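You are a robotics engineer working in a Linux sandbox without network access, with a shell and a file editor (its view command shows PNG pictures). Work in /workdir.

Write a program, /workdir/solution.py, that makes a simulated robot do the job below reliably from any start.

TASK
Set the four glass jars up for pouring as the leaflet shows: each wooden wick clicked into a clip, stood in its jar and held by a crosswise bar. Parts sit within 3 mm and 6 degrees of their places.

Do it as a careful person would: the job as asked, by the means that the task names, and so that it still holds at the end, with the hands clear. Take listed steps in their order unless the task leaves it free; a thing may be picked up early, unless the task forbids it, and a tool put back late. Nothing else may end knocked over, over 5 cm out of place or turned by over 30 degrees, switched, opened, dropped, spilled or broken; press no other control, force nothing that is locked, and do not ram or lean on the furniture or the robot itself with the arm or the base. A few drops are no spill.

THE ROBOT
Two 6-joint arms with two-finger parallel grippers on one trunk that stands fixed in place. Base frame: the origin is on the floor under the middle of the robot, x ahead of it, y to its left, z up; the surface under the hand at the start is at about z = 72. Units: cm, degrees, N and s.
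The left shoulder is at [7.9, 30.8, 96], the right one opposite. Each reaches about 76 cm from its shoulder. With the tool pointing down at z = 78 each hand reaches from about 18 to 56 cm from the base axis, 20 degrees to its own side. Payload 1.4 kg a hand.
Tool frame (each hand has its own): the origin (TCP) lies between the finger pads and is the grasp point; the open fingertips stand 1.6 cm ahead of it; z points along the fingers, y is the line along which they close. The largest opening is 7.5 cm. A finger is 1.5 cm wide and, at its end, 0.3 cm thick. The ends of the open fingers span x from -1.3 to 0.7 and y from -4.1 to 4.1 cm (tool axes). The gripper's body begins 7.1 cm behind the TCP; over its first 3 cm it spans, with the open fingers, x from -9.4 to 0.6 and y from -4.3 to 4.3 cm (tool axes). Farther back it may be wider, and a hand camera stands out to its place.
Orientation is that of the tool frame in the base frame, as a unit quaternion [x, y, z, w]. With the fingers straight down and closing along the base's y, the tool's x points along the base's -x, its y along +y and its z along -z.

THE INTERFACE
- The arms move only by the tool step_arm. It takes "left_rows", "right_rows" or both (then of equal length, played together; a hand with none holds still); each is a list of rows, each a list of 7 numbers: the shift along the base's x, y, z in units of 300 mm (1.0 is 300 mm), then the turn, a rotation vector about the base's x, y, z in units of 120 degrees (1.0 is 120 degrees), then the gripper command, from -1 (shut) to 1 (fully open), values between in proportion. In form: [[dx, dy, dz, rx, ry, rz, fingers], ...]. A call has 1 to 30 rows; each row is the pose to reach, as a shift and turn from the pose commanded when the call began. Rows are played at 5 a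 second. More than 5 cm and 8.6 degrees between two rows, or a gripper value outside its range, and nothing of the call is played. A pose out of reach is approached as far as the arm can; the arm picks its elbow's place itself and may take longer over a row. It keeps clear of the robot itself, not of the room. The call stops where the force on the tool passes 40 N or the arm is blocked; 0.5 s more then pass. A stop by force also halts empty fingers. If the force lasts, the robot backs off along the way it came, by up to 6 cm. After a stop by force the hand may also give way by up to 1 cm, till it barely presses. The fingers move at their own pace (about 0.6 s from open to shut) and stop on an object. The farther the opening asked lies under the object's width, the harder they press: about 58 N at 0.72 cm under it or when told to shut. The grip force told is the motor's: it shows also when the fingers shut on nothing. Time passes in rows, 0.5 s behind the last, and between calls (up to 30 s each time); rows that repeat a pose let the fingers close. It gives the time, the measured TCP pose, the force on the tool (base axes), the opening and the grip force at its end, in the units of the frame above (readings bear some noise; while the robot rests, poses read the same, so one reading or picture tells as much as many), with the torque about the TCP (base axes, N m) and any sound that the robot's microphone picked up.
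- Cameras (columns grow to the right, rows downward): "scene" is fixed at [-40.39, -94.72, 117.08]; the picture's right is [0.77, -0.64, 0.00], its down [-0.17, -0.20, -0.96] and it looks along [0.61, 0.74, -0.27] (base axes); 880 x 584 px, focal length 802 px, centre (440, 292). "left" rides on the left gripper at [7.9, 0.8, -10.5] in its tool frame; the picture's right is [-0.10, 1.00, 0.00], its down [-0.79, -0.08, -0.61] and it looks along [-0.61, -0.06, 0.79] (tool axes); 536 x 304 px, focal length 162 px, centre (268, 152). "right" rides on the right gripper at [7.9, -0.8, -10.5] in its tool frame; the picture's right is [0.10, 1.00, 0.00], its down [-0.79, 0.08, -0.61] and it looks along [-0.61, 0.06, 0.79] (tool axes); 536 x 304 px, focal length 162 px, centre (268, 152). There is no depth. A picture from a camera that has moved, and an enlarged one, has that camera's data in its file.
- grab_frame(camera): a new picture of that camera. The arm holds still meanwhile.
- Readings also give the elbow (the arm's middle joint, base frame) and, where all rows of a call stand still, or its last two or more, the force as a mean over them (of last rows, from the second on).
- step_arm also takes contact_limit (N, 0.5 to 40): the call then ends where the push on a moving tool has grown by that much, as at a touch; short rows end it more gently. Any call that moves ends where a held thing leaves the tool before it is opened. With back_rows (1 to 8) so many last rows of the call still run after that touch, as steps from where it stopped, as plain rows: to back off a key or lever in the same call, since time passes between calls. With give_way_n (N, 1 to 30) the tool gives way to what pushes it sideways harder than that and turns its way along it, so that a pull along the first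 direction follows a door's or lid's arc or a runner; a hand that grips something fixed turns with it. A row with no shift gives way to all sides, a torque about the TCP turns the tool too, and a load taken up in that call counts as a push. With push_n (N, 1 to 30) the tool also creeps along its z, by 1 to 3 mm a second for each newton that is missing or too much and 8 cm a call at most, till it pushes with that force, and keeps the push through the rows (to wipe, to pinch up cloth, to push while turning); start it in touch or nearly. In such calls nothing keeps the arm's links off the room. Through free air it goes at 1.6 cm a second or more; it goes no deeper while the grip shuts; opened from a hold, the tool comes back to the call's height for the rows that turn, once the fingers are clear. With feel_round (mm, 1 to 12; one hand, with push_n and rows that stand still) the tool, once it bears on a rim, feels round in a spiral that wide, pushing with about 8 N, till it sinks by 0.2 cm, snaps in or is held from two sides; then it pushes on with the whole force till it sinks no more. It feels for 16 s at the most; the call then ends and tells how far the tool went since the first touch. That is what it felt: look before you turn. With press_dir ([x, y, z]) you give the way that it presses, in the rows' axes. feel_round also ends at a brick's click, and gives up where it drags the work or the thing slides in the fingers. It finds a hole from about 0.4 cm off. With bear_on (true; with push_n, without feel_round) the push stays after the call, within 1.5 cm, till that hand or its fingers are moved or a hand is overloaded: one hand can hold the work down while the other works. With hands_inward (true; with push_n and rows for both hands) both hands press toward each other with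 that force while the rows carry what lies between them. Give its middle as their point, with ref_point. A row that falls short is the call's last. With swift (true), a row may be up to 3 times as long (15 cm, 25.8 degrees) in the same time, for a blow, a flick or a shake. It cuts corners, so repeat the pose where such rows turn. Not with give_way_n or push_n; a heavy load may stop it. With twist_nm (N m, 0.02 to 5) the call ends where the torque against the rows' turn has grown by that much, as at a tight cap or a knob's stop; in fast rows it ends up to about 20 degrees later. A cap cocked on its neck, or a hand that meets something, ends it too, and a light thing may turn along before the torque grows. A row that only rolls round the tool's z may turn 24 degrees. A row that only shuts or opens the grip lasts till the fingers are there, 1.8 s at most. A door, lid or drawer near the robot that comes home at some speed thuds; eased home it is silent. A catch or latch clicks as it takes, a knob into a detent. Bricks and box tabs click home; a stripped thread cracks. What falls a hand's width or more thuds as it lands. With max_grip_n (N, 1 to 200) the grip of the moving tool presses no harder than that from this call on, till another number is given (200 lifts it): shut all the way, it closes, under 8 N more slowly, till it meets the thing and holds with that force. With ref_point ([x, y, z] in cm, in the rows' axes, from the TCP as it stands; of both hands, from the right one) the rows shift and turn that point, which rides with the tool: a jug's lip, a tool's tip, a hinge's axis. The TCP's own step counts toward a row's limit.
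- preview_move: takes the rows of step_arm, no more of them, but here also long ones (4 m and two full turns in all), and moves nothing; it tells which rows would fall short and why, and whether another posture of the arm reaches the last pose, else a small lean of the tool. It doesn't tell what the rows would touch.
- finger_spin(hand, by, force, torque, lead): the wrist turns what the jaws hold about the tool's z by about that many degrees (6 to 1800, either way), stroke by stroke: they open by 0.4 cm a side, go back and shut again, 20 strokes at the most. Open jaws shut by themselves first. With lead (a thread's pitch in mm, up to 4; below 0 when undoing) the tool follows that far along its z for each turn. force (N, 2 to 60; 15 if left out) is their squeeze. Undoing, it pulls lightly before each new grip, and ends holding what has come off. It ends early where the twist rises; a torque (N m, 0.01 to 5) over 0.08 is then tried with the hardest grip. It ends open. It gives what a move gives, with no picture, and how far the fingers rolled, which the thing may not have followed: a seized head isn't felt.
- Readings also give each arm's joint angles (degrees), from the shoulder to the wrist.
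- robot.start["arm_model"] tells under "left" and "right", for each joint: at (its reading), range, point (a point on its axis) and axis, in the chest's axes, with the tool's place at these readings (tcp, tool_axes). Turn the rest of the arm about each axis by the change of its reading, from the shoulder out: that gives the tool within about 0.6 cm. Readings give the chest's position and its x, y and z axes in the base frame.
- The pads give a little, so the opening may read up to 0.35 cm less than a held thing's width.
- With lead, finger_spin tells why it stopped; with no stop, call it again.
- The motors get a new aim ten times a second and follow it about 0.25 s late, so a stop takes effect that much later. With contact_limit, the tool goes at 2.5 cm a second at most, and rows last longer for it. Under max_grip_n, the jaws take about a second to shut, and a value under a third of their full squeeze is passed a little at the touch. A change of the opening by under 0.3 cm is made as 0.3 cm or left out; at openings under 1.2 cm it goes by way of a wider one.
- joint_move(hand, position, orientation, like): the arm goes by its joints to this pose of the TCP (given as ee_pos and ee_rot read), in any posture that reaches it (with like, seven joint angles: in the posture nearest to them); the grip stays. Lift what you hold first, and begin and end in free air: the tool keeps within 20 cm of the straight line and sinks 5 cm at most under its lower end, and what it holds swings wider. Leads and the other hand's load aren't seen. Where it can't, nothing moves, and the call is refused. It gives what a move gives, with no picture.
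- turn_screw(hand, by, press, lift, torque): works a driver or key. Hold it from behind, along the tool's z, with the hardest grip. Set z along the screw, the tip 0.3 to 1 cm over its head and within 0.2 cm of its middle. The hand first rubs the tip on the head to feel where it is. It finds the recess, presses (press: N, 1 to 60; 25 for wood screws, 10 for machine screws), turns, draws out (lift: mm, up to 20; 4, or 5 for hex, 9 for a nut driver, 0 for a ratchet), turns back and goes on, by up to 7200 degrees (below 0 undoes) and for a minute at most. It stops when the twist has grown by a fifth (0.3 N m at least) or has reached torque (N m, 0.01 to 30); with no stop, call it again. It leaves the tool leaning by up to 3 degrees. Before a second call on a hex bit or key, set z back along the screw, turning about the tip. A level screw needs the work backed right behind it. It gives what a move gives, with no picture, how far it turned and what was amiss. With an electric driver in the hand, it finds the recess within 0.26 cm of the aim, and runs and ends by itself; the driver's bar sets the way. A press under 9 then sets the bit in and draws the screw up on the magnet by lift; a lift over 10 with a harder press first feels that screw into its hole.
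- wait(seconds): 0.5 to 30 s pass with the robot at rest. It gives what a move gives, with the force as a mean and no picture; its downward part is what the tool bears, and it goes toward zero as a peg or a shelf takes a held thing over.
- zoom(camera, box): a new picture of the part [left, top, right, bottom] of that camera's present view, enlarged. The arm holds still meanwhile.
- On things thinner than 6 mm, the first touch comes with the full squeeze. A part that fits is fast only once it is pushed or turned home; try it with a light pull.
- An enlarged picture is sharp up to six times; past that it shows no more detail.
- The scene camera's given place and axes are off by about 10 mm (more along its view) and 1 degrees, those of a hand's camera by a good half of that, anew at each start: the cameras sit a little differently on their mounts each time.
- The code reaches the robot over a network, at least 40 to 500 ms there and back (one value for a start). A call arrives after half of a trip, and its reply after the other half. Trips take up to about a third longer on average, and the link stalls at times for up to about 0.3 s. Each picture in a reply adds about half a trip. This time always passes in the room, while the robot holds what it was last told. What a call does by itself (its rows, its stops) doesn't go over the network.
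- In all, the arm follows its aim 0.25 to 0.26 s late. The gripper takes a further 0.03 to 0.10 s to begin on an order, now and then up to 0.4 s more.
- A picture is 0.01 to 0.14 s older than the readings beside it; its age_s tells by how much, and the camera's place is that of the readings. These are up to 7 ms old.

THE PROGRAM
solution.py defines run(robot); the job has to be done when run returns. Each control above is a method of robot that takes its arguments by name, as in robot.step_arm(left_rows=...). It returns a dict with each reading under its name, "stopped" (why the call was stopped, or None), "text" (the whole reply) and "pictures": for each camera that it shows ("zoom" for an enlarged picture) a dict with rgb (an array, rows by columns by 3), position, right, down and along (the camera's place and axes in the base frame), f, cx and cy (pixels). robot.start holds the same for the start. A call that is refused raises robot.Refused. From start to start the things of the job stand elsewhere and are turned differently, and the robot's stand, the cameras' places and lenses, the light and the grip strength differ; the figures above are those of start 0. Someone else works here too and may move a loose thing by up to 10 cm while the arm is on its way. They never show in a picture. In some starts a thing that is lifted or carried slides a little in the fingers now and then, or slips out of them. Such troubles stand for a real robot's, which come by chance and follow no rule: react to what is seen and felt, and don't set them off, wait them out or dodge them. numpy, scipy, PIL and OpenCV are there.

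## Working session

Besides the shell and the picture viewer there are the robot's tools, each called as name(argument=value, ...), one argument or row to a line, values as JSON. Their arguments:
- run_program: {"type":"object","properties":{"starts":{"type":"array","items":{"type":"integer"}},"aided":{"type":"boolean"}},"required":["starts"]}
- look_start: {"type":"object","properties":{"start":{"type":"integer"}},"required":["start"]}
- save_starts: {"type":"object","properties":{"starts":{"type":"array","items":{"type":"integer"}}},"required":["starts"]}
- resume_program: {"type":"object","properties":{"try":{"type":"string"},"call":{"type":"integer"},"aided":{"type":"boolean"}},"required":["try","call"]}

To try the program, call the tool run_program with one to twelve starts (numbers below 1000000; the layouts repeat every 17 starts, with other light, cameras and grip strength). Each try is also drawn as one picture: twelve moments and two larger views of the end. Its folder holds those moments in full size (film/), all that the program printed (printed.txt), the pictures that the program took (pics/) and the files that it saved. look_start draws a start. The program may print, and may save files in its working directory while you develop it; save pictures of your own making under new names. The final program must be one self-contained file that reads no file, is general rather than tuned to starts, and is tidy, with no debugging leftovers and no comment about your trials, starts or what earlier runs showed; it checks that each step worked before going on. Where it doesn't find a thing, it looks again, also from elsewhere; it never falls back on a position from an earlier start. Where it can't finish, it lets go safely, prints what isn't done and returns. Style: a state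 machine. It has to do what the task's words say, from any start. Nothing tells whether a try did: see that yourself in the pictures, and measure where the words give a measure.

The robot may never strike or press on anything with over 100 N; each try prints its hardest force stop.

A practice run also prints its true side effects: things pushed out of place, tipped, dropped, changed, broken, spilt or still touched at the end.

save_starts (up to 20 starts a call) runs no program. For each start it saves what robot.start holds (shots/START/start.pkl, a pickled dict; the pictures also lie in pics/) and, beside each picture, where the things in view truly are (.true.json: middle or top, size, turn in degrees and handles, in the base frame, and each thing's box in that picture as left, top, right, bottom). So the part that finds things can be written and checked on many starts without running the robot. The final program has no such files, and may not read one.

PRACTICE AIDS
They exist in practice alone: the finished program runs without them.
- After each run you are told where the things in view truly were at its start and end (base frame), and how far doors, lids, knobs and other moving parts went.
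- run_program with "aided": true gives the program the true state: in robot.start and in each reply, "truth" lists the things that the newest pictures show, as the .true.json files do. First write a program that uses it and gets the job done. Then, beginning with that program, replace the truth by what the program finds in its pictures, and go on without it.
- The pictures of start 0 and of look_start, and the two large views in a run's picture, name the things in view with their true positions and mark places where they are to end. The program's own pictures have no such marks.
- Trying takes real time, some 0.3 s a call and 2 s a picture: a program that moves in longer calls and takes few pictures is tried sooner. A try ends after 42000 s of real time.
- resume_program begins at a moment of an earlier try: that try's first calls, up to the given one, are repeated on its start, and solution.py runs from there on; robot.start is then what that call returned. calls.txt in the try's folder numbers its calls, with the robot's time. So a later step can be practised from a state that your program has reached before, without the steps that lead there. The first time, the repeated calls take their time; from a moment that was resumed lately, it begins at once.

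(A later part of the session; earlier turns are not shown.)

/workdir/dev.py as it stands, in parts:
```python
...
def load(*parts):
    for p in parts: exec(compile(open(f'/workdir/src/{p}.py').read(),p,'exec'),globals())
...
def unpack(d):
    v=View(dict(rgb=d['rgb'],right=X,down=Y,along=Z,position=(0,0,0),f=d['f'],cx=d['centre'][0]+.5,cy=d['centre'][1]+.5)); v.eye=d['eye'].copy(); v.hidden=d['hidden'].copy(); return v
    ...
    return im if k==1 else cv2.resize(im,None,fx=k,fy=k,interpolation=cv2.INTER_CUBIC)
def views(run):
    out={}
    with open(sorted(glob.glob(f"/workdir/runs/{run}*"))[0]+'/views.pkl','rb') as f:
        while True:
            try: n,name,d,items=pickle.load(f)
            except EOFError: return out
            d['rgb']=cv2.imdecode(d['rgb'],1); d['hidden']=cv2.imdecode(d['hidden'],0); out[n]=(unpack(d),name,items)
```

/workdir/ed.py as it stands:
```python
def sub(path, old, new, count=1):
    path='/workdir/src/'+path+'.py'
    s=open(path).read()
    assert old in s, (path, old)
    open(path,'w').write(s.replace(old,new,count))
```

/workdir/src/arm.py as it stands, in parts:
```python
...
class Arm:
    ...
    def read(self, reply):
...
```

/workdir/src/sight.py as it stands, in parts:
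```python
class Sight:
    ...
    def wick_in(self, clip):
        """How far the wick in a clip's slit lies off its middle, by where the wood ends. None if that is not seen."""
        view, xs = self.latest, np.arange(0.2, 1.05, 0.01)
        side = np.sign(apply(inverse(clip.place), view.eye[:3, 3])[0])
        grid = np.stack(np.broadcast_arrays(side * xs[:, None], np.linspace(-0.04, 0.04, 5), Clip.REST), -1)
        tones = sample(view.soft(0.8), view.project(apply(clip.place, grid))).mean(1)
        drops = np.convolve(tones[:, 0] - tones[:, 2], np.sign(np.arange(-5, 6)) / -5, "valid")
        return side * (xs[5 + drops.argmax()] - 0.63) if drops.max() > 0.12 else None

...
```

```bash
cd /workdir && cat src/models.py src/dbg.py
```

```text
TABLE = 72.0
MAT, TRAY = 0.8, 0.4


class Jar(Shape):
    """A glass from some height up. Only its outline, its mouth and the near half of its floor show well."""
    RADIUS, HEIGHT, FLOOR, BED, HEEL = 2.8, 6.8, 0.45, 0.52, 0.33

    def __init__(self, low=0.0):
        super().__init__(0.3, 0.14, (0, 0, self.HEIGHT))
        for z, radius in ((self.HEIGHT, self.RADIUS), (self.HEIGHT, 2.5), (self.FLOOR, 2.5)):
            self.add(*circle(0, 0, z, radius, 48))
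        self.add(*circle(0, 0, self.HEEL, self.RADIUS - self.HEEL, 48))
        self.low = low
        self.corners = np.vstack([circle(0, 0, z, 2.9, 12)[0] for z in (0, self.HEIGHT)])

    def outline(self, eye):
        over, under = np.sign(eye[2] - self.HEIGHT), np.sign(-eye[2])
        points, outward = self.points.copy(), np.cross(self.tangents, Z)
        facing = np.sum((eye - points) * outward, 1)
        seen = facing * np.repeat([-over, over > 0, -under, -under], 48) > -1.5
        heel = outward[-48:] * abs(eye[2]) - np.outer(np.abs(facing[-48:]), Z)
        points[-48:] += self.HEEL * heel / np.linalg.norm(heel, axis=1, keepdims=True)
        seen &= points[:, 2] >= self.low
        parts = [(points[seen], self.tangents[seen])]
        toward = math.atan2(eye[1], eye[0])
        aside = math.acos(min(1.0, self.RADIUS / max(np.hypot(*eye[:2]), 1e-6)))
        for angle in (toward - aside, toward + aside) if aside > 0.3 else ():
            x, y = self.RADIUS * math.cos(angle), self.RADIUS * math.sin(angle)
            parts.append(segment((x, y, self.low + 0.3), (x, y, 6.6), 0.35))
        return np.vstack([p[0] for p in parts]), np.vstack([p[1] for p in parts])


class Jig(Shape):
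    """The board, x along its row of pockets, with jars in the filled ones."""
    POCKETS = 8.2 * np.array([-1.5, -0.5, 0.5, 1.5])
    TOP, FLOOR = 2.8, 1.03
    JAR = Jar(TOP - FLOOR)

    def __init__(self, filled=()):
        super().__init__(0.8, 0.25, (0, 0, self.TOP))
        self.filled = filled
        self.loop(rectangle(-17.2, 17.2, -5, 5, self.TOP))
        self.loop(rectangle(-17.2, 17.2, -5, 5, 0.3))
        self.block(cuboid(-17.2, 17.2, -5, 5, 0.3, 2.7))
        for k, x in enumerate(self.POCKETS):
            self.add(*circle(x, 0, 2.7, 2.84, 40))
            if k in filled:
                self.block(np.vstack([circle(x, 0, z, 2.8, 12)[0] for z in (self.TOP, self.FLOOR + Jar.HEIGHT)]))

    def outline(self, eye):
        parts = [super().outline(eye)]
        for k, x in enumerate(self.POCKETS):
            if k in self.filled:
                points, tangents = self.JAR.outline(eye - (x, 0, self.FLOOR))
                points, seen = points + (x, 0, self.FLOOR), np.arange(len(points)) % 2 == 0
            else:
                points, tangents = circle(x, 0, self.FLOOR + 0.07, 2.78, 30)
                mouth = points + (eye - points) * (self.TOP - self.FLOOR) / (eye[2] - self.FLOOR)
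                seen = np.hypot(mouth[:, 0] - x, mouth[:, 1]) < 2.74
            parts.append((points[seen], tangents[seen]))
        return np.vstack([p[0] for p in parts]), np.vstack([p[1] for p in parts])


class Kit(Shape):
    """The mat with the wick rack on its far edge; the origin lies under the rack's middle."""
    SLOTS = np.array([8.1, 2.7, -2.7, -8.1])
    NEAR, FAR, SIDE, TOP = -19.55, 1.5, 11.14, 3.25
    MIDDLE = (-11.5, 0.0, 0.0)

    def __init__(self):
        super().__init__(0.7, 0.25, (0, 0, MAT))
        for z in (MAT, self.TOP):
            self.loop(rectangle(-1.62, 1.62, -10.82, 10.82, z))
        self.block(cuboid(-1.62, 1.62, -10.82, 10.82, MAT, self.TOP))
        for y in (-10.82, -5.4, 0, 5.4, 10.82):
            self.edge((-1.62, y, MAT), (-1.62, y, self.TOP), 0.5)
            if abs(y) < 6:
                self.edge((-1.62, y, self.TOP), (1.62, y, self.TOP), 0.5)
        for z in (0.1, 0.7):
            self.loop(rectangle(self.NEAR, self.FAR, -self.SIDE, self.SIDE, z))
        self.block(cuboid(self.NEAR, self.FAR, -self.SIDE, self.SIDE, 0.1, 0.7))


class Wick(Shape):
    """The wooden strip from some height up; it stands upright with its width along x."""
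    LENGTH, HALF, THIN = 9.5, 0.65, 0.06

    def __init__(self, low=0.0):
        super().__init__(0.2, 0.05, (0, 0, (low + self.LENGTH) / 2))
        corners = rectangle(-self.HALF, self.HALF, -self.THIN, self.THIN, low)
        for x, y, z in corners:
            self.edge((x, y, z), (x, y, self.LENGTH), 0.25)
        self.loop(rectangle(-self.HALF, self.HALF, -self.THIN, self.THIN, self.LENGTH), 0.12)
        if not low:
            self.loop(corners, 0.12)
        self.block(cuboid(-self.HALF, self.HALF, -self.THIN, self.THIN, low, self.LENGTH))


class Clip(Shape):
    """A plate with two fins that flare at the top; the slit runs along x."""
    BASE, REST = 0.1, 0.2

    def __init__(self):
        super().__init__(0.15, 0.06, (0, 0, 0.3))
        self.loop(rectangle(-1.1, 1.1, -0.9, 0.9, self.BASE), 0.1)
        self.block(cuboid(-1.1, 1.1, -0.9, 0.9, 0, self.BASE))
        section = [(0.064, 0), (0.064, 0.626), (0.29, 1.225), (0.427, 1.217), (0.192, 0.796), (0.192, 0)]
        for side in (-1, 1):
            ends = [np.array([(x, side * y, self.BASE + z) for y, z in section]) for x in (-0.758, 0.758)]
            self.block(np.vstack([end[[0, 1, 4, 5]] for end in ends]))
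            self.block(np.vstack([end[1:5] for end in ends]))
            for a, b in zip(*ends):
                self.edge(a, b)
            for end in ends:
                self.loop(end)


class Stalk(Clip):
    """A wick that is clicked into its clip."""
    HEIGHT = Clip.BASE + Wick.LENGTH

    def __init__(self):
        super().__init__()
        wick = Wick(0.7)
        self.add(wick.points + self.BASE * Z, wick.tangents)
        self.block(cuboid(-Wick.HALF, Wick.HALF, -Wick.THIN, Wick.THIN, self.BASE, self.HEIGHT))


class Bar(Shape):
    """A slab with a slot, on two feet; its length runs along x."""
    SLAB, TOP = 0.7, 1.6

    def __init__(self):
        super().__init__(0.25, 0.1, (0, 0, self.TOP))
        self.loop(rectangle(-3.8, 3.8, -1.1, 1.1, self.TOP))
        self.loop(rectangle(-0.783, 0.783, -0.129, 0.129, self.TOP), 0.13)
        self.loop(rectangle(-1.12, 1.12, -0.5, 0.5, self.SLAB))
        self.block(cuboid(-3.8, 3.8, -1.1, 1.1, self.SLAB, self.TOP))
        foot = [(3.8, self.TOP), (3.8, 0), (2.99, 0), (2.72, 0.35), (2.72, self.SLAB)]
        for y in (-1.1, 1.1):
            self.edge((-2.72, y, self.SLAB), (2.72, y, self.SLAB))
        for side in (-1, 1):
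            faces = [np.array([(side * x, y, z) for x, z in foot]) for y in (-1.1, 1.1)]
            self.block(np.vstack(faces))
            for face in faces:
                for a, b in zip(face, face[1:]):
                    self.edge(a, b)
            for i in (1, 2):
                self.edge(faces[0][i], faces[1][i])


class Threaded(Stalk):
    """A clipped wick under the bar that holds it."""

    def __init__(self):
        super().__init__()
        rim = Jar.HEIGHT - Jar.BED
        self.block(cuboid(-3.8, 3.8, -1.1, 1.1, rim, rim + Bar.TOP - Bar.SLAB))


class Fingers(Shape):
    """The fingers' outlines as their own camera sees them, in the tool frame less an origin."""

    def __init__(self, width, origin):
        super().__init__(0.12)
        outer = [(0.65, 0.22, 1.46), (0.65, 0.29, 1.16), (0.65, 0.70, -1.19), (0.65, 2.44, -5.34)]
        inner = [(-0.57, 0, 1.46), (-1.33, 0, 0.66), (-1.73, 0, 0.16), (-2.42, 0, -0.84), (-4.0, 0, -3.34)]
        tip = [(0.65, 0.03, 1.59), (0.65, 0.15, 1.59)]
        for side in (-1, 1):
            for line, step in ((outer, None), (inner, None), (tip, 0.02)):
                points = np.array([(x, side * (y + width / 2), z) for x, y, z in line]) - origin
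                    self.edge(a, b, step)


def gripper_blocks(width):
    """The convex parts of a gripper, in its tool frame."""
    sections = [(1.62, -0.6, 0.25), (0.66, -1.4, 0.42), (-1.19, -2.7, 0.75), (-5.34, -5.4, 2.5), (-7.1, -6.6, 3.0)]
    blocks = [cuboid(-9.4, 0.65, -4.8, 4.8, -10.5, -7.0)]
    for side in (-1, 1):
        rings = [rectangle(x, 0.66, side * width / 2, side * (width / 2 + thick), z) for z, x, thick in sections]
        blocks += [np.vstack(pair) for pair in zip(rings, rings[1:])]
    return blocks


def hand_points(width):
    """Points all over a gripper, its camera and its wrist, in the tool frame."""
    points = []
    for z in (1.5, 0.6, -0.5, -1.6, -2.8, -4.2, -5.6):
        far, thick = np.interp(-z, [-1.62, 1.19, 5.34], [-0.6, -2.7, -5.4]), np.interp(-z, [-1.62, 1.19, 5.34], [0.25, 0.75, 2.5])
        points += [(x, side * (width / 2 + thick), z) for x in np.linspace(far, 0.65, 3) for side in (-1, 1)]
    points += [(x, y, z) for x in np.linspace(-9.4, 0.6, 5) for y in (-4.8, -2.4, 0, 2.4, 4.8) for z in (-7.1, -10.1)]
    points += [(x, y, -11.5) for x in (3, 5) for y in (-1.5, 1.5)]
    points += [(x, y, z) for x in (6.4, 8.2, 10) for y in (-2.6, 0, 2.6) for z in (-9.3, -13.3)]
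    return np.vstack([points] + [circle(0, 0, z, 4, 8)[0] for z in (-14, -19)])


@dataclass(eq=False)
class Grasp:
    """One way to hold a thing. A makeshift one only serves to set a fallen thing up again."""
    tool: np.ndarray            # the tool's pose in the thing's frame
    width: float
    opening: float
    cost: float = 0.0
    release: np.ndarray = None  # makeshift only: the thing's pose over the ground as it is let go


def pinch(yaw, lean, height, pad):
    """The tool's pose that has a point of a thing's axis between the fingers, pad ahead of the TCP."""
    axes = tool_axes(yaw, lean)
    return pose(axes, height * Z - pad * axes[:, 2])


def from_above(yaws, height, pad, width, opening, cost=0.0):
    return [Grasp(pinch(yaw, lean, height, pad), width, opening, cost + ((lean - 18) / 20) ** 2)
            for yaw in yaws for lean in (3, 12, 20, 28, 35, -6, -15)]


def bar_rolls():
    """Grasps that roll a bar most of the way from its side to its feet, or from its back to its side."""
    for side in (-1, 1):
        on_side = pose(turn(X, 90 * side), (0, side * 1.15, 1.1))
        on_back = pose(turn(X, 180), (0, 0, Bar.TOP))
        for yaw in (0, 180):
            for lean in (0, 15, 28):
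                yield Grasp(inverse(on_side) @ pinch(yaw, lean, 1.85, 0.9), 0.9, 2.6, lean / 30,
                            pose(turn(X, 30 * side), (0, 0, 0.55)))
                yield Grasp(inverse(on_back) @ pinch(yaw, lean, 1.1, 1.1), 2.2, 3.7, lean / 30,
                            pose(turn(X, 118 * side), (0, 0, 1.75)))


def jar_rolls():
    """Grasps across a lying jar that turn it onto its base, or so far that it rocks onto it."""
    for yaw, way in ((90, 1), (270, -1)):
        for lean, left, hold in ((42, 0, 4.4), (42, 12, 4.4), (30, 20, 4.4), (15, 24, 4.6), (1, 28, 5.5)):
            tool = inverse(pose(turn(X, 90), hold * Y)) @ pinch(yaw, way * lean, 0, 0.3)
            yield Grasp(tool, 5.6, 7.3, (left / 18) ** 2, pose(turn(X, left), 2.4 * math.sin(math.radians(left)) * Z))


@dataclass(eq=False)
class Kind:
    """How one sort of thing is seen and handled. Lengths in cm, in the thing's own frame."""
    name: str
    shape: Shape
    bulk: tuple                 # half length, half width, rounding and height
    spread: tuple               # how far a pose that was seen before may be off
    step: float = 360           # how finely its turn is searched
    turns: tuple = (0, 180)     # turns about its z that leave it the same
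    grasps: list = ()
    force: float = 200.0
    hover: float = 0.0          # how far over the grip the fingers are clear of it
    lift: float = 2.5           # how far it is raised over what it stood on
    seat: float = 0.0           # height of its place over a pocket's floor
    entry: float = 0.0          # how far over that place it first meets something
    slants: list = field(default_factory=list)  # poses over the ground when it leans on an edge
    falls: list = field(default_factory=list)   # poses over the ground when it has fallen over

    @property
    def approach(self):
        """From how far over its place at a pocket it is lowered."""
        return self.entry + self.lift - 1


JAR = Kind("jar", Jar(), (0, 0, 2.8, 6.8), (1, 1, 0.7, 2.5, 2.5, 0.01), 15, range(0, 360, 20),
           grasps=[*from_above(range(0, 360, 20), 4.6, 0, 5.6, 7.3), *jar_rolls()], force=30, hover=5.4, lift=3.6, entry=1.7,
           slants=[pose(turn(turn(Z, yaw) @ X, 20), Z / 2) for yaw in (0, 60, 120)],
           falls=[pose(turn(X, 88), (0, 3.4, 3.0))])
WICK = Kind("wick", Wick(), (0.65, 0, 0.5, 9.5), (0.3, 0.3, 0.2, 2, 2, 3), 10,
            grasps=from_above((0, 180), 8.9, 0, 0.1, 2.4), hover=3.8)
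CLIP = Kind("clip", Clip(), (1.1, 0.9, 0, 1.3), (1, 1, 0.4, 5, 5, 5), 15,
            grasps=from_above((0, 180), 1.3, 0.9, 0.8, 2.6) + from_above((90, 270), 1.3, 0.9, 1.5, 3.2),
            force=20, hover=3.0, slants=[pose(turn(axis, 25)) for axis in (X, Y)])
STALK = Kind("clipped wick", Stalk(), (0.65, 0.3, 0.5, 9.6), (1, 1, 0.3, 2, 2, 4), 15,
             grasps=from_above((0, 180), 9.0, 0, 0.1, 2.4), hover=3.8, seat=Jar.BED, entry=Jar.HEIGHT - 0.5,
             slants=[pose(turn(unit(axis), 20), 0.3 * Z) for axis in (X, Y, X + Y, X - Y)])
BAR = Kind("bar", Bar(), (3.8, 1.1, 0, 1.6), (1, 1, 0.5, 5, 5, 4), 6,
           grasps=[*from_above((0, 180), 1.25, 0.9, 2.2, 3.7), *from_above((0, 180), 1.7, 0.9, 2.2, 3.4, 1.0), *bar_rolls()],
           force=30, hover=4.6, seat=Jar.HEIGHT - Bar.SLAB, entry=3.45,
           slants=[pose(turn(X, 22))], falls=[pose(turn(X, 90), (0, 0.8, 1.1)), pose(turn(X, 180), (0, 0, Bar.TOP))])
JIG = Kind("jig", Jig(), (17.2, 5, 0, Jig.TOP), (2, 2, 1.5, 3, 3, 3))
KIT = Kind("mat", Kit(), (1.62, 10.82, 0, Kit.TOP), (2, 2, 1.5, 3, 3, 3))

import pickle
np.set_printoptions(precision=2,suppress=True,linewidth=200)
class DBG:
    n=0; calls=0; robot=None; f=None; clock=0
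def deg(g): return np.r_[g[:3],np.degrees(g[3:])]
def pz(t): return np.r_[t[:3,3],np.degrees(np.cross(Z,t[:3,2])[:2]),heading(t)]
def note(*a):
    if DBG.f is None: DBG.f=open('dbg.txt','w')
    print('[%d c%d]'%(DBG.n,DBG.calls),*[round(float(x),2) if isinstance(x,(float,np.floating)) else x for x in a],file=DBG.f,flush=True)
def pack(view): return dict(rgb=view.rgb,eye=view.eye,f=view.f,centre=view.centre,hidden=view.hidden,told=view.told)
def show(name,view,*items,keep=True):
    DBG.n+=1; im=view.rgb[:,:,::-1].copy()
    for (shape,place),col in zip(items,[(0,255,0),(255,255,0),(0,255,255),(255,0,255)]*9):
        for u in traces(view,shape,place)[1]: cv2.circle(im,tuple(int(round(x*16)) for x in u),8,col,-1,cv2.LINE_AA,4)
    cv2.putText(im,'%d %s'%(DBG.n,name),(4,298),0,0.5,(0,255,255),1)
    cv2.imwrite('d%03d.jpg'%DBG.n,im,[1,90])
    if keep:
        d=pack(view); d['rgb']=cv2.imencode('.png',view.rgb)[1]; d['hidden']=cv2.imencode('.png',view.hidden)[1]
        with open('views.pkl','ab') as f: pickle.dump((DBG.n,name,d,[(type(s).__name__,p) for s,p in items]),f)
class Spy:
    def __init__(s,robot): s.r=robot; s.start=robot.start; s.Refused=robot.Refused; s.calls=0; s.truth=robot.start.get('truth')
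    def __getattr__(s,name):
        def call(**k):
            o=getattr(s.r,name)(**k); s.calls+=1; DBG.clock=o.get('clock',DBG.clock); DBG.calls=s.calls
            if o.get('truth'): s.truth=o['truth']
            odd=[l[:200] for l in o['text'].split('\n') if l.strip() and not l.startswith(('clock','left_','right_','chest','left joints','right joints'))]
            if o['stopped'] or (odd and name not in ('zoom','grab_frame')) or [l for l in odd if 'sound' in l or 'hear' in l]: note('REPLY',name,o['stopped'],odd,[k for k in o if not k.startswith(('clock','left_','right_','chest','text','stopped','pictures','truth'))])
            return o
        return call
```

```bash
cd /workdir && cat src/scene.py src/view.py slit_test.py
```

```text
@dataclass(eq=False)
class Thing:
    kind: Kind
    place: np.ndarray
    pocket: int = None                          # the pocket at which it has been put
    done: bool = False                          # it was seen to sit there as it should
    tried: list = field(default_factory=list)   # the grasps with which something went wrong

    @property
    def corners(self):
        return apply(self.place, self.kind.shape.corners)

    @property
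    def middle(self):
        return apply(self.place, self.kind.bulk[3] / 2 * Z)

    @property
    def fallen(self):
        return tilt(self.place) > 45

    def hover(self, grasp):
        """The pose of the tool from which it comes down to a grasp."""
        way = Z if self.fallen else self.place[:3, 2]
        return pose(None, way * self.kind.hover) @ self.place @ grasp.tool


def distances(points, place, bulk):
    """How far points lie from a box with rounded upright edges."""
    length, width, rounding, height = bulk
    local = apply(inverse(place), points)
    beside = np.linalg.norm(np.maximum(np.abs(local[..., :2]) - (length, width), 0), axis=-1) - rounding
    return np.hypot(np.maximum(beside, 0), np.maximum(np.abs(local[..., 2] - height / 2) - height / 2, 0))


def hull_points(kind):
    """Points all round a thing, in its own frame; the first twelve are its footprint."""
    length, width, rounding, height = kind.bulk
    ring = circle(0, 0, 0, 1, 12)[0]
    ring = ring * rounding + np.clip(ring * 1.5, -1, 1) * (length, width, 0)
    return np.vstack([ring + z * Z for z in np.linspace(0, height, 2 + int(height / 2.5))])


class Scene:
    """What is known of the things on the table."""
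    TRUNK = shift(0, 0, 60), (17.8, 60, 0, 27.5)

    def __init__(self):
        self.kit, self.jig = None, None
        self.things, self.lost = [], []
        self.stands, self.blocked = [], []  # where jars stood on the tray; spots at which nothing could be set down

    def missing(self, kind):
        """How many things of a kind are not known to lie anywhere."""
        if kind is STALK:
            return min(self.missing(WICK), self.missing(CLIP))
        return 4 - sum(thing.kind is kind or thing.kind is STALK and kind in (WICK, CLIP) for thing in self.things)

    def enter(self, kind, place):
        """A thing is seen at this pose. Gives it as it is known, or None if another thing takes up that room."""
        new = Thing(kind, place)
        for thing in self.things + self.lost:
            if distances(new.middle, thing.place, thing.kind.bulk) < 0.5:
                if thing.kind is kind:
                    new = thing
                    break
                if thing in self.things and (thing.kind is not JAR or thing.pocket is None):
                    return None
        if not new.done:
            new.place, new.pocket = place, self.pocket_at(place[:3, 3])
        if new not in self.things:
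            self.things.append(new)
        self.lost = [thing for thing in self.lost if thing is not new]
        return new

    def loose(self, kind):
        return [thing for thing in self.things if thing.kind is kind and not thing.done]

    def at_pocket(self, kind, pocket):
        return next((thing for thing in self.things if thing.kind is kind and thing.pocket == pocket), None)

    def inserts(self, pocket):
        """The wick and the bar that have been put at a pocket."""
        return [thing for thing in self.things if thing.pocket == pocket and thing.kind in (STALK, BAR)]

    def seated(self, kind, pocket):
        return any(thing.kind is kind and thing.pocket == pocket and thing.done for thing in self.things)

    def ready_clips(self):
        return [clip for clip in self.loose(CLIP) if tilt(clip.place) < 4 and len(clip.tried) < 2]

    def racked(self, thing):
        return thing.kind is WICK and distances(apply(thing.place, Z), self.kit.place, KIT.bulk) == 0

    def seat(self, kind, pocket):
        """Where a thing belongs in a pocket: crosswise to the jig."""
        return self.jig.place @ upright(Jig.POCKETS[pocket], 0, Jig.FLOOR + kind.seat, 90)

    def pocket_at(self, point):
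        """The pocket that a point lies over, or None."""
        return next((k for k in range(4) if apart(self.seat(JAR, k), pose(None, point)) < Jar.RADIUS), None)

    def floor(self, kind, point):
        """The height at which a thing stands at a point."""
        pocket = self.pocket_at(point)
        if pocket is not None:
            return self.seat(STALK if kind is CLIP else kind, pocket)[2, 3]
        return TABLE + Jig.TOP if self.beside_jig(point) == 0 else self.ground(point)

    def homes(self, kind):
        """The places off the table where a thing that is missed may yet stand."""
        if kind is WICK:
            return [self.kit.place @ shift(0, y, MAT) for y in Kit.SLOTS]
        return [self.seat(kind, k) for k in range(4) if kind is not CLIP and not self.at_pocket(kind, k)]

    def inset(self, points):
        """How far inside the mat's rim points lie."""
        x, y, _ = apply(inverse(self.kit.place), points).T
        return np.minimum(np.minimum(x - Kit.NEAR, Kit.FAR - x), Kit.SIDE - np.abs(y))

    def ground(self, points):
        return TABLE + MAT * (self.inset(points) > 0)

    def beside_jig(self, point):
        """How far a point lies beside the jig."""
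        return float(distances(np.r_[point[:2], TABLE], self.jig.place, JIG.bulk))

    def base_near(self, point):
        """The jig or the mat, whichever lies nearer."""
        return self.kit if -self.inset(point) < self.beside_jig(point) else self.jig

    def move_base(self, base, place):
        """The jig or the mat has been moved, with all that stands on it."""
        change = place @ inverse(base.place)
        for thing in self.things:
            if thing.pocket is not None if base is self.jig else self.inset(thing.middle) > 0:
                thing.place = change @ thing.place
        base.place = place

    def clearance(self, points, skip=()):
        """How near points come to what stands on the table, to the leaflet behind the rack or to the robot's trunk."""
        boxes = [(thing.place, thing.kind.bulk) for thing in self.things + [self.kit, self.jig] if thing not in skip]
        boxes += [(self.kit.place @ pose(turn(Y, 15), (6, 9, 0)), (2, 24, 0, 34)), self.TRUNK]
        return min(distances(points, place, bulk).min() for place, bulk in boxes)


class Planner:
    """Weighs the ways to take and to put a thing: which hand, turned how, leaning how far."""
    RELAY = 3.0

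    def __init__(self, scene, hands):
        self.scene, self.hands = scene, hands

    def effort(self, hand, place, opening, rise, skip):
        """The cost of working at this pose of the tool and coming down to it by rise."""
        points = apply(place, hand_points(opening))
        if hand.stretch(place) > 54 or np.min(points[:, 2] - self.scene.ground(points)) < 0:
            return math.inf
        room = min(self.scene.clearance(points + z * Z, skip) for z in (0, rise / 2, rise))
        if room < 0.15:
            return math.inf
        blind = max(Scene.TRUNK[1][0] - (place @ hand.mount)[0, 3], 0)
        cost = hand.strain(raised(place, rise)) + 2 * max(1.2 - room, 0) ** 2 + 0.3 * blind
        return cost if math.isinf(cost) else (cost + hand.strain(place)) / 2

    def grasps(self, hand, thing):
        """(cost, grasp) for each way to take a thing."""
        kind, options = thing.kind, []
        for grasp in kind.grasps:
            place = thing.place @ grasp.tool
            limit = 50 if kind is JAR and not thing.fallen else 125
            if thing.fallen == (grasp.release is not None) and place[2, 2] < -0.5 and hand.aside(place) < limit:
                options.append((grasp.cost + self.effort(hand, place, grasp.opening, kind.hover, [thing]), grasp))
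        return sorted((option for option in options if option[0] < math.inf), key=lambda option: option[0])

    def putting(self, hand, kind, grasp, target, rise, skip):
        """(cost, target as turned) for the best way to put a thing there."""
        options = [(math.inf, target)]
        for yaw in kind.turns:
            place = target @ pose(turn(Z, yaw)) @ (np.eye(4) if grasp.release is None else grasp.release)
            aside = hand.aside(place @ grasp.tool)
            if aside < (70 if kind is JAR and grasp.release is None else 125):
                effort = self.effort(hand, place @ grasp.tool, grasp.width + 1, rise, skip)
                options.append((effort + (aside / 200) ** 2, place))
        return min(options, key=lambda option: option[0])

    def seating(self, hand, thing, grasp, pocket):
        """(cost, seat as turned) for putting a thing in its place at a pocket."""
        kind = STALK if thing.kind is WICK else thing.kind
        if kind is CLIP or grasp.release is not None:
            return math.inf, None
        skip = [thing] + [other for other in self.scene.things if other.pocket == pocket]
        return self.putting(hand, kind, grasp, self.scene.seat(kind, pocket), kind.approach, skip)

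    def clicking(self, hand, wick, grasp, clips):
        """(cost, pose of the clip as turned, clip) for the best clip to click a wick into."""
        options = [(math.inf, None, None)]
        for clip in clips:
            cost, place = self.putting(hand, WICK, grasp, clip.place, 3.0, [wick, clip])
            cost += len(clip.tried) + hand.aside(place @ grasp.tool) / 120 + apart(place, self.scene.jig.place) / 20
            options.append((cost, place, clip))
        return min(options, key=lambda option: option[0])

    def righting(self, hand, thing, grasp):
        """The cost of setting a fallen thing up again by this grasp, where there is room."""
        scene, yaws = self.scene, (0,) if thing.kind is JAR else range(0, 180, 30)
        places = [upright(36, 0.45 * hand.shoulder[1], TABLE + MAT, yaw) for yaw in yaws]
        skip = scene.things + [scene.kit, scene.jig]
        return min(self.putting(hand, thing.kind, grasp, place, 2.5, skip)[0] for place in places)

    def fetching(self, things, pocket):
        """(cost, hand, thing, grasp) for the best way to get one of the things on its way to a pocket."""
        choice = (math.inf, None, None, None)
        for thing in things:
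            extra = len(thing.tried) + apart(thing.place, self.scene.seat(JAR, pocket)) / 25
            for hand in self.hands:
                for cost, grasp in self.grasps(hand, thing):
                    cost += extra + 2 * thing.tried.count(grasp)
                    if cost < choice[0] and thing.fallen:
                        cost += self.righting(hand, thing, grasp)
                    elif cost < choice[0] and thing.kind is WICK:
                        cost += self.clicking(hand, thing, grasp, self.scene.ready_clips())[0]
                    if cost < choice[0]:
                        cost += min(self.seating(hand, thing, grasp, pocket)[0], self.RELAY)
                    if cost < choice[0]:
                        choice = (cost, hand, thing, grasp)
        return choice

    def spots(self, thing):
        """(cost, pose) of free and level places for a thing: on the mat, on the table to its left, or on the tray."""
        scene, kind, ring = self.scene, thing.kind, hull_points(thing.kind)[:12]
        least, places = {BAR: 1.2, JAR: 1.5}.get(kind, 0.9), list(scene.stands) if kind is JAR else []
        for x, y in np.mgrid[Kit.NEAR:-4:1.5, -8:33:1.5].reshape(2, -1).T:
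            for yaw in (0,) if kind is JAR else range(0, 180, 30):
                local = upright(x, y, 0, yaw)
                place, inset = scene.kit.place @ local, scene.inset(apply(scene.kit.place @ local, ring))
                on_mat = inset.min() > (1.8 if kind is CLIP else 0.5)
                on_table = inset.max() < -0.9 and apply(local, ring)[:, 0].min() > Kit.NEAR - 1.5
                if on_mat or on_table and kind is not CLIP:
                    places.append(raised(place, MAT * on_mat))
        for place in places:
            room = scene.clearance(np.vstack([apply(place, ring), place[:3, 3]]), [thing])
            if room > least and all(apart(place, other) > 2.5 for other in scene.blocked):
                yield 0.5 * max(least + 1.5 - room, 0) + 0.3 * (scene.inset(place[:3, 3]) < 0), place

    def onward(self, hand, thing, spot, pocket):
        """The cost of a hand's next step with a thing that has been set down on a spot."""
        stand_in = Thing(thing.kind, spot)
        if thing.kind is CLIP:
            return min(self.clicking(hand, None, grasp, [stand_in])[0] + grasp.cost for grasp in WICK.grasps[1:5])
        options = self.grasps(hand, stand_in)[:3]
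        return min([cost + min(self.seating(hand, stand_in, grasp, pocket)[0], 8) for cost, grasp in options] + [50])

    def relaying(self, hand, thing, grasp, pocket):
        """(cost, pose) for the best place to set a thing down so that its next step is easy."""
        kind = thing.kind
        goal = self.scene.kit.place if kind is CLIP else self.scene.seat(JAR, pocket)
        nearest = min(self.hands, key=lambda other: np.linalg.norm(goal[:3, 3] - other.shoulder))
        other = next(other for other in self.hands if other is not hand)
        taker = nearest if kind is CLIP or grasp.release is not None else other
        takes = [g.tool for g in (WICK if kind is CLIP else kind).grasps if g.release is None and g.cost < 0.3]
        release = np.eye(4) if grasp.release is None else grasp.release

        def guess(spot):
            turns = (spot[1] @ pose(turn(Z, yaw)) @ release @ grasp.tool for yaw in kind.turns)
            stretches = min(map(hand.stretch, turns)), min(taker.stretch(spot[1] @ take) for take in takes)
            return spot[0] + sum(max(stretch - 47, 0) ** 2 / 10 for stretch in stretches)

        choice = (math.inf, None)
        for rank, (cost, spot) in enumerate(sorted(self.spots(thing), key=guess)):
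            if rank > 15 and choice[0] < self.RELAY or rank > 150 and choice[0] < 50:
                break
            effort, place = self.putting(hand, kind, grasp, spot, 2.5, [thing])
            if cost + effort < choice[0]:
                cost += effort + self.onward(taker, thing, spot, pocket)
                choice = min(choice, (cost, place), key=lambda option: option[0])
        return choice


class View:
    """A picture with its camera, whose axes are right, down and along."""

    def __init__(self, picture, eye=None):
        self.rgb = np.asarray(picture["rgb"])
        axes = np.array([picture["right"], picture["down"], picture["along"]], float).T
        self.told = pose(Rotation.from_matrix(axes).as_matrix(), picture["position"])
        self.eye = self.told if eye is None else eye
        self.f, self.centre = picture["f"], np.array([picture["cx"], picture["cy"]], float) - 0.5
        self.size = np.array(self.rgb.shape[1::-1])
        self.tone = np.log(self.rgb.astype(np.float32) + 24)
        self.hidden = np.zeros(self.rgb.shape[:2], np.uint8)
        self.blurs = {}

    def project(self, points):
        local = (np.asarray(points, float) - self.eye[:3, 3]) @ self.eye[:3, :3]
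        return local[..., :2] / np.maximum(local[..., 2:], 1e-3) * self.f + self.centre

    def rays(self, pixels):
        flat = (np.asarray(pixels, float) - self.centre) / self.f
        return np.concatenate([flat, np.ones(flat.shape[:-1] + (1,))], -1) @ self.eye[:3, :3].T

    def on_level(self, pixels, height):
        rays = self.rays(pixels)
        return self.eye[:3, 3] + rays * (height - self.eye[2, 3]) / np.minimum(rays[..., 2:], -1e-3)

    def scale(self, point):
        """Pixels per centimetre at a point."""
        return self.f / np.maximum((np.asarray(point) - self.eye[:3, 3]) @ self.eye[:3, 2], 1.0)

    def shows(self, pixels, margin=3):
        inside = np.all((pixels >= margin) & (pixels <= self.size - 1 - margin), -1)
        at = np.clip(pixels, 0, self.size - 1).round().astype(int)
        return inside & (self.hidden[at[..., 1], at[..., 0]] == 0)

    def hide(self, corners, margin=0.1):
        """Leave out what a convex body covers."""
        corners = corners[(corners - self.eye[:3, 3]) @ self.eye[:3, 2] > 0.5]
        if len(corners) > 2:
            hull = cv2.convexHull(np.clip(self.project(corners), -9999, 9999).round().astype(np.int32))
            cv2.fillConvexPoly(self.hidden, hull, 1)
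            cv2.polylines(self.hidden, [hull], True, 1, 1 + 2 * round(margin * float(self.scale(corners.mean(0)))))

    def soft(self, blur):
        if blur not in self.blurs:
            self.blurs[blur] = cv2.GaussianBlur(self.tone, (0, 0), blur)
        return self.blurs[blur]


def sample(image, pixels):
    """The image's values at an array of pixels."""
    flat = np.asarray(pixels, np.float32).reshape(-1, 2)
    count = len(flat)
    flat = np.concatenate([flat, np.zeros((-count % 512, 2), np.float32)]).reshape(-1, 512, 2)
    values = cv2.remap(image, flat, None, cv2.INTER_LINEAR, borderMode=cv2.BORDER_REPLICATE)
    return values.reshape((-1,) + image.shape[2:])[:count].reshape(np.shape(pixels)[:-1] + image.shape[2:])
import sys,glob,re
from dev import *
rows=[]; ims=[]
for d in sorted(glob.glob('runs/02[34]_*')):
    L=open(d+'/dbg.txt').read().split('\n'); V=None
    for i,l in enumerate(L):
        if ' pressed ' not in l: continue
        V=V or views(d[5:])
        n=int(l.split()[0][1:]); ok=l.split()[4]
        g=[x for x in L[i-4:i] if 'grounded' in x][-1].split('grounded')[1]
        v,name,it=V[n]; clip=it[0][1]
        side=np.sign(apply(inverse(clip),v.eye[:3,3])[0])
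        # near long edge of the wick as hidden mask tells: profile along the slit on the level of the rest
        xs=np.arange(0.2,1.05,0.01)
        best_=None
        prof=[]
        for y in np.arange(-0.12,0.121,0.02):
            px=v.project(apply(clip,np.c_[side*xs,y+0*xs,Clip.REST+0*xs]))
            t=sample(v.soft(0.8),px); prof.append(t[:,0]-t[:,2])
        prof=np.array(prof); p=prof[4:9].mean(0)
        drop=np.convolve(p,np.r_[-np.ones(5),0,np.ones(5)]/5,'same'); drop[:6]=drop[-6:]=0
        k=drop.argmax()
        hid=sample(v.hidden.astype(np.float32),v.project(apply(clip,np.c_[side*xs,0*xs,Clip.REST+0*xs])))
        print(d[5:],n,ok,g,'side',side,'direct %.2f'%(side*(xs[k]-0.65)),'drop %.2f'%drop[k],'hidden end %.2f'%(side*(xs[(hid>0.5).sum()-1]-0.65)))
        c=v.project(apply(clip,(side*0.65,0,0.2))).astype(int); im=v.rgb[:,:,::-1].copy()
        im=cv2.resize(cv2.getRectSubPix(im,(60,60),tuple(map(float,c))),None,fx=3,fy=3,interpolation=cv2.INTER_CUBIC)
        u=(v.project(apply(clip,(side*xs[k],0,0.2)))-c+30)*3; cv2.line(im,(int(u[0])-25,int(u[1])),(int(u[0])-12,int(u[1])),(0,255,0))
        cv2.putText(im,'%s %s %.2f'%(d[14:],ok[0],side*(xs[k]-0.65)),(2,14),0,.45,(0,255,255) if ok=='True' else (0,0,255)); ims.append(im)
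tile(ims,9)
```

```bash
cd /workdir && python - <<'E'
s=open('dev.py').read()
i=s.index('def views(run):')
s=s[:i]+'''class Lazy(dict):
    def __init__(s,path):
        s.path=path
        with open(path,'rb') as f:
            while True:
                at=f.tell()
                try: n=pickle.load(f)[0]
                except EOFError: break
                dict.__setitem__(s,n,at)
    def __getitem__(s,n):
        with open(s.path,'rb') as f:
            f.seek(dict.__getitem__(s,n)); n,name,d,items=pickle.load(f)
        d['rgb']=cv2.imdecode(d['rgb'],1); d['hidden']=cv2.imdecode(d['hidden'],0); return unpack(d),name,items
def views(run): return Lazy(sorted(glob.glob(f"/workdir/runs/{run}*"))[0]+'/views.pkl')
'''
open('dev.py','w').write(s)
from ed import sub
sub('sight','np.sign(np.arange(-5, 6)) / -5','np.sign(np.arange(-5, 6)) / 5')
E
grep -n "" runs/028_start43/dbg.txt | sed -n '262,372p' | cut -c1-220
```

```text
262:[93 c172]   trim [0.09 0.1 ] [0.13 0.  ] [ 0.06 -0.01 -0.03 -0.   -0.06 -0.01] -1.49
263:[94 c173] anchor left mat 0.58 158 [ 0.04  0.05 -0.07  0.03  0.    0.06] fix [ 0.45  1.28 -0.59  4.11  3.29  0.15]
264:[94 c173] steer 0.12 [0.09 0.07]
265:[94 c173] grasp error [ 0.07  0.11  0.58 -0.29 -0.17  0.61]
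266:[94 c175]   miss [-0.02  1.03 -0.89  0.54 -0.03 -0.07] [ 0. -1. -1.  1.  0.  0.] [ 0.02 -0.   -0.54] [-1.6  1.7 -2.4]
267:[95 c176] anchor left mat 0.6 154 [ 0.41  0.23 -0.47 -1.46  0.29 -1.18] fix [ 0.49  1.32 -0.65  4.15  3.33  0.2 ]
268:[95 c176] == deliver 219.6
269:[96 c177] load wick 0.67 130 [-0.07 -0.02 -1.52  0.17  0.22  0.37] in hand [ 1.33  0.02  1.63 -0.35  0.37 -0.21] width 0.02
270:[97 c178] clip on wick 0.24 [ 0.32  0.02  0.25 -0.4   0.12 -0.8 ]
271:[98 c179] load wick 0.66 131 [-0.02  0.01 -0.    0.05  0.07 -0.  ] in hand [ 1.35  0.03  1.62 -0.4   0.44 -0.18] width 0.02
272:[98 c179] == click 219.6
273:[98 c179] travel left [ 44.95 -12.65  87.3  -24.31 -22.64 -46.57] height 88.79 q [49. 49. 63. 29. 90.  2.]
274:[98 c180]   miss [ 0.08 -0.01 -0.07  0.53  0.07  0.01] [ 1.  1.  1. -1. -1. -1.] [-0.16  0.09 -0.05] [ 2.7 -3.6  0.6]
275:[99 c181] anchor left mat 0.68 154 [ 0.19  0.09 -0.12  0.37 -0.1   0.18] fix [ 0.91  1.55 -1.12  3.16  1.68 -0.28]
276:[99 c182]   flatten 0.65 0.64 [ 44.88 -12.42  72.83  -0.81   0.01 -46.84] [ 44.89 -12.43  72.8   -0.25   0.06 -46.85]
277:[100 c182] find clip 0.64 198 [ 0.02  0.15  0.   -0.26  0.07 -0.5 ] at [ 44.89 -12.43  72.8   -0.25   0.06 -46.85]
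278:[101 c183] load wick 0.47 120 [-0.01 -0.02  0.51 -0.26  0.25 -0.41] in hand [ 1.06  0.    1.21  0.13  0.42 -0.05] width 0.0
279:[101 c184]   miss [-0.1   0.25 -1.04  0.6  -0.16 -0.1 ] [ 1.  1.  1. -1. -1. -1.] [ 0.19 -0.12  0.29] [-2.2  2.2 -0.1]
280:[101 c185]   flatten 0.66 0.65 [ 44.9  -12.33  72.78  -0.76   0.31 -46.83] [ 44.89 -12.32  72.8   -0.38   0.25 -46.77]
281:[102 c185] find clip 0.65 194 [-0.    0.11 -0.   -0.13  0.19  0.07] at [ 44.89 -12.32  72.8   -0.38   0.25 -46.77]
282:[102 c185] steer 0.34 [ 0.2  -0.27]
283:[102 c186]   trim [ 0.2  -0.27] [-0.   0.6] [ 0.02  0.03 -0.39  0.99  0.1  -0.03] -1.68
284:[102 c187]   flatten 0.66 0.65 [ 44.95 -12.33  72.77  -0.69   0.2  -46.78] [ 44.93 -12.31  72.8   -0.3    0.2  -46.75]
285:[103 c187] find clip 0.65 182 [ 0.04  0.01 -0.    0.08 -0.05  0.03] at [ 44.93 -12.31  72.8   -0.3    0.2  -46.75]
286:[103 c187] steer 0.04 [-0.02 -0.03]
287:[103 c188]   miss [-0.23 -0.1  -0.16 -0.34 -0.17 -0.11] [-1.  1.  1. -1.  1.  1.] [ 0.29 -0.04  0.27] [-1.   1.3  0.3]
288:[103 c189]   flatten 0.64 0.63 [ 44.9  -12.35  72.8   -0.95   0.25 -46.97] [ 44.9  -12.35  72.8   -0.36   0.17 -46.93]
289:[104 c189] find clip 0.63 174 [-0.03 -0.04  0.   -0.06 -0.04 -0.18] at [ 44.9  -12.35  72.8   -0.36   0.17 -46.93]
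290:[104 c189] funnel [0.33 0.21 1.22]
291:[104 c190]   miss [-0.09  0.44 -0.11 -0.47  0.1   0.03] [ 1. -1. -1.  1.  1.  0.] [ 0.2  -0.04 -0.26] [-2.6  2.8 -1.5]
292:[104 c191]   flatten 0.63 0.62 [ 44.82 -12.45  72.82  -0.75   0.2  -46.95] [ 44.83 -12.46  72.8   -0.37   0.12 -46.94]
293:[105 c191] find clip 0.62 175 [-0.07 -0.11  0.   -0.01 -0.04 -0.01] at [ 44.83 -12.46  72.8   -0.37   0.12 -46.94]
294:[105 c191] steer 0.3 [0.3  0.06]
295:[105 c192]   trim [0.3  0.06] [0.26 0.26] [ 0.28  0.03 -0.04  0.1  -0.06 -0.04] -1.6
296:[105 c193]   trim [ 0.04 -0.1 ] [-0.    0.18] [-0.09  0.01 -0.03  0.08 -0.02  0.03] -1.55
297:[105 c194]   flatten 0.67 0.66 [ 44.87 -12.42  72.79  -0.81   0.19 -46.86] [ 44.86 -12.4   72.8   -0.39   0.18 -46.82]
298:[106 c194] find clip 0.66 176 [ 0.04  0.06 -0.   -0.02  0.06  0.12] at [ 44.86 -12.4   72.8   -0.39   0.18 -46.82]
299:[106 c194] steer 0.09 [ 0.04 -0.08]
300:[106 c195]   miss [-0.07 -0.16 -0.71  0.18  0.   -0.13] [ 0.  1.  1. -1.  1.  1.] [ 0.26 -0.17  0.57] [ 3.  -3.1  1.2]
301:[106 c196]   flatten 0.66 0.65 [ 44.92 -12.32  72.79  -0.8    0.13 -46.76] [ 44.92 -12.3   72.8   -0.33   0.14 -46.72]
302:[107 c196] find clip 0.65 180 [ 0.05  0.1  -0.    0.06 -0.04  0.1 ] at [ 44.92 -12.3   72.8   -0.33   0.14 -46.72]
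303:[107 c196] funnel [ 0.47 -0.04  1.52]
304:[107 c197]   flatten 0.67 0.64 [ 44.92 -12.31  72.8   -0.76   0.19 -46.71] [ 44.92 -12.31  72.8   -0.34   0.16 -46.66]
305:[108 c197] find clip 0.64 181 [ 0.   -0.    0.   -0.01  0.02  0.06] at [ 44.92 -12.31  72.8   -0.34   0.16 -46.66]
306:[108 c197] steer 0.05 [ 0.03 -0.03]
307:[108 c199]   flatten 0.78 0.7 [ 44.81 -12.38  72.65  -0.79   0.26 -47.  ] [ 44.73 -12.28  72.8   -0.15   0.25 -46.88]
308:[109 c199] find clip 0.78 118 [-0.1  -0.07 -0.15 -0.45  0.1  -0.34] at [ 44.81 -12.38  72.65  -0.79   0.26 -47.  ]
309:[109 c199] slit [-0.33 -0.   -0.49]
310:[109 c199] slit grounded [-0.9   0.02  0.21] seen None
311:[109 c200]   miss [ 0.13  0.44 -0.12  0.24  0.1   0.08] [ 0. -1. -1.  1.  0.  0.] [-0.16  0.01 -0.41] [ 5.3 -5.1  0.7]
312:[109 c201]   flatten 0.65 0.64 [ 44.78 -12.53  72.81  -0.81   0.13 -47.01] [ 44.78 -12.53  72.8   -0.4    0.14 -47.01]
313:[110 c201] find clip 0.64 165 [-0.03 -0.15  0.15  0.39 -0.12 -0.  ] at [ 44.78 -12.53  72.8   -0.4    0.14 -47.01]
314:[110 c201] steer 0.3 [-0.19  0.23]
315:[110 c202]   trim [-0.19  0.23] [ 0.   -0.54] [-0.04 -0.02  0.08 -0.1  -0.   -0.07] -1.75
316:[110 c203]   trim [-0.14  0.26] [ 0.06 -0.53] [-0.07  0.01  0.01 -0.9  -0.07 -0.02] -1.56
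317:[110 c204]   trim [ 0.21 -0.08] [0.1  0.36] [ 0.07  0.   -0.03  0.38  0.07  0.  ] -1.57
318:[110 c205]   flatten 0.66 0.65 [ 44.83 -12.5   72.8   -0.81   0.11 -47.04] [ 44.83 -12.49  72.8   -0.4    0.14 -47.02]
319:[111 c205] find clip 0.65 172 [ 0.05  0.03 -0.   -0.01  0.   -0.01] at [ 44.83 -12.49  72.8   -0.4    0.14 -47.02]
320:[111 c205] steer 0.01 [0.01 0.  ]
321:[111 c206]   miss [-0.05 -0.31 -0.13 -0.35 -0.02 -0.03] [ 0.  1.  1. -1. -1.  0.] [ 0.2  -0.16  0.47] [ 4.6 -5.9  0.8]
322:[111 c207]   flatten 0.66 0.64 [ 44.82 -12.44  72.82  -0.83   0.16 -46.97] [ 44.82 -12.44  72.8   -0.37   0.14 -46.93]
323:[112 c207] find clip 0.64 178 [-0.    0.05  0.    0.04 -0.    0.08] at [ 44.82 -12.44  72.8   -0.37   0.14 -46.93]
324:[112 c207] funnel [ 0.44 -0.01  1.41]
325:[112 c208]   flatten 0.66 0.64 [ 44.82 -12.45  72.81  -0.9    0.19 -47.  ] [ 44.83 -12.44  72.8   -0.38   0.16 -46.96]
326:[113 c208] find clip 0.64 178 [ 0.   -0.   -0.   -0.02  0.02 -0.03] at [ 44.83 -12.44  72.8   -0.38   0.16 -46.96]
327:[113 c208] steer 0.05 [ 0.03 -0.03]
328:[113 c210]   flatten 0.74 0.65 [ 44.86 -12.52  72.63  -0.7    0.27 -47.43] [ 44.77 -12.41  72.8   -0.03   0.23 -47.22]
329:[114 c210] find clip 0.74 126 [ 0.03 -0.08 -0.17 -0.32  0.1  -0.47] at [ 44.86 -12.52  72.63  -0.7    0.27 -47.43]
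330:[114 c210] slit [-0.42  0.04 -0.31]
331:[114 c210] slit grounded [-0.86  0.05  0.21] seen None
332:[114 c211]   miss [-0.03 -0.05  0.41 -0.37 -0.25 -0.39] [ 0. -1. -1.  1. -1. -1.] [-0.04  0.03 -0.14] [-4.7  4.9 -2. ]
333:[114 c212]   flatten 0.65 0.63 [ 44.86 -12.52  72.79  -0.84   0.19 -47.54] [ 44.85 -12.51  72.8   -0.42   0.2  -47.51]
334:[115 c212] find clip 0.63 174 [-0.01  0.02  0.17  0.28 -0.07 -0.08] at [ 44.85 -12.51  72.8   -0.42   0.2  -47.51]
335:[115 c212] steer 0.03 [-0.02  0.02]
336:[115 c213]   miss [-0.09 -0.37 -0.25 -0.13  0.   -0.22] [ 0.  1.  1. -1.  1.  1.] [ 0.25 -0.11  0.56] [-1.6  0.8 -0.3]
337:[115 c214]   flatten 0.68 0.67 [ 44.9  -12.45  72.81  -0.81   0.18 -47.42] [ 44.9  -12.45  72.8   -0.36   0.15 -47.37]
338:[116 c214] find clip 0.67 178 [ 0.05  0.06 -0.    0.06 -0.05  0.14] at [ 44.9  -12.45  72.8   -0.36   0.15 -47.37]
339:[116 c214] funnel [0.39 0.04 1.49]
340:[116 c215]   flatten 0.67 0.66 [ 44.9  -12.45  72.8   -0.85   0.16 -47.47] [ 44.9  -12.44  72.8   -0.36   0.16 -47.44]
341:[117 c215] find clip 0.66 179 [-0.    0.   -0.    0.    0.   -0.07] at [ 44.9  -12.44  72.8   -0.36   0.16 -47.44]
342:[117 c215] steer 0.03 [-0.02  0.02]
343:[117 c217]   flatten 0.78 0.66 [ 44.85 -12.48  72.62  -0.62   0.35 -47.83] [ 44.76 -12.36  72.8    0.     0.22 -47.65]
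344:[118 c217] find clip 0.78 129 [-0.05 -0.03 -0.18 -0.26  0.19 -0.39] at [ 44.85 -12.48  72.62  -0.62   0.35 -47.83]
345:[118 c217] slit [-0.19  0.05  0.07]
346:[118 c217] slit grounded [-0.31  0.05  0.2 ] seen None
347:[118 c218]   miss [-0.05 -0.17 -0.01  0.16  0.22  0.07] [ 0. -1. -1.  1. -1.  0.] [0.07 0.09 0.14] [ 4.8 -6.2  0.9]
348:[118 c219]   flatten 0.67 0.65 [ 44.98 -12.56  72.8   -0.84   0.25 -47.98] [ 44.98 -12.55  72.8   -0.44   0.21 -47.94]
349:[119 c219] find clip 0.65 177 [ 0.12 -0.07  0.18  0.18 -0.13 -0.11] at [ 44.98 -12.55  72.8   -0.44   0.21 -47.94]
350:[119 c219] steer 0.17 [-0.04  0.17]
351:[119 c220]   trim [-0.04  0.17] [ 0.08 -0.29] [-0.02 -0.02  0.06 -0.46 -0.01 -0.02] -1.48
352:[119 c221]   trim [0.12 0.02] [0.1  0.12] [ 0.07 -0.03  0.22 -0.35  0.03  0.01] -1.28
353:[119 c222]   trim [ 0.11 -0.07] [0.   0.23] [-0.06  0.01 -0.01  0.17 -0.03 -0.01] -1.25
354:[119 c223]   trim [0.09 0.03] [0.09 0.  ] [ 0.05  0.02 -0.06  0.03  0.02  0.01] -1.25
355:[119 c224]   flatten 0.65 0.64 [ 44.97 -12.59  72.82  -0.84   0.25 -48.01] [ 44.97 -12.59  72.8   -0.45   0.2  -47.97]
356:[120 c224] find clip 0.64 180 [-0.   -0.04  0.   -0.01 -0.02 -0.03] at [ 44.97 -12.59  72.8   -0.45   0.2  -47.97]
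357:[120 c224] steer 0.08 [0.07 0.03]
358:[120 c225]   miss [ 0.08 -0.42  0.15 -1.   -0.01 -0.07] [ 0.  1. -1. -1. -1. -1.] [ 0.19 -0.35  0.53] [-2.3  3.  -1. ]
359:[120 c226]   flatten 0.67 0.66 [ 44.86 -12.55  72.8   -0.74   0.29 -48.02] [ 44.86 -12.55  72.8   -0.33   0.2  -47.95]
360:[121 c226] find clip 0.66 187 [-0.12  0.05 -0.    0.12  0.    0.02] at [ 44.86 -12.55  72.8   -0.33   0.2  -47.95]
361:[121 c226] funnel [ 0.7  -0.04  1.45]
362:[121 c227]   flatten 0.66 0.65 [ 44.86 -12.55  72.79  -0.76   0.28 -48.01] [ 44.86 -12.54  72.8   -0.34   0.19 -47.95]
363:[122 c227] find clip 0.65 186 [-0.    0.    0.   -0.01 -0.01  0.  ] at [ 44.86 -12.54  72.8   -0.34   0.19 -47.95]
364:[122 c227] steer 0.31 [ 0.21 -0.23]
365:[122 c228]   trim [ 0.21 -0.23] [0.   0.67] [ 0.05 -0.01 -0.12  1.19  0.02 -0.02] -1.45
366:[122 c229]   trim [-0.16  0.13] [-0.   -0.44] [-0.    0.01 -0.02 -0.42 -0.02 -0.01] -1.47
367:[122 c230]   flatten 0.65 0.64 [ 44.87 -12.62  72.83  -0.81   0.18 -48.05] [ 44.89 -12.63  72.8   -0.35   0.13 -48.04]
368:[123 c230] find clip 0.64 172 [ 0.03 -0.09  0.   -0.02 -0.06 -0.1 ] at [ 44.89 -12.63  72.8   -0.35   0.13 -48.04]
369:[123 c230] steer 0.09 [-0.06  0.07]
370:[123 c232]   flatten 0.78 0.69 [ 44.78 -12.61  72.64  -0.8    0.29 -49.04] [ 44.7  -12.5   72.8   -0.1    0.27 -48.84]
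371:[124 c232] find clip 0.78 131 [-0.11  0.02 -0.16 -0.46  0.14 -1.  ] at [ 44.78 -12.61  72.64  -0.8    0.29 -49.04]
372:[124 c232] slit [-0.14  0.05  0.18]
```

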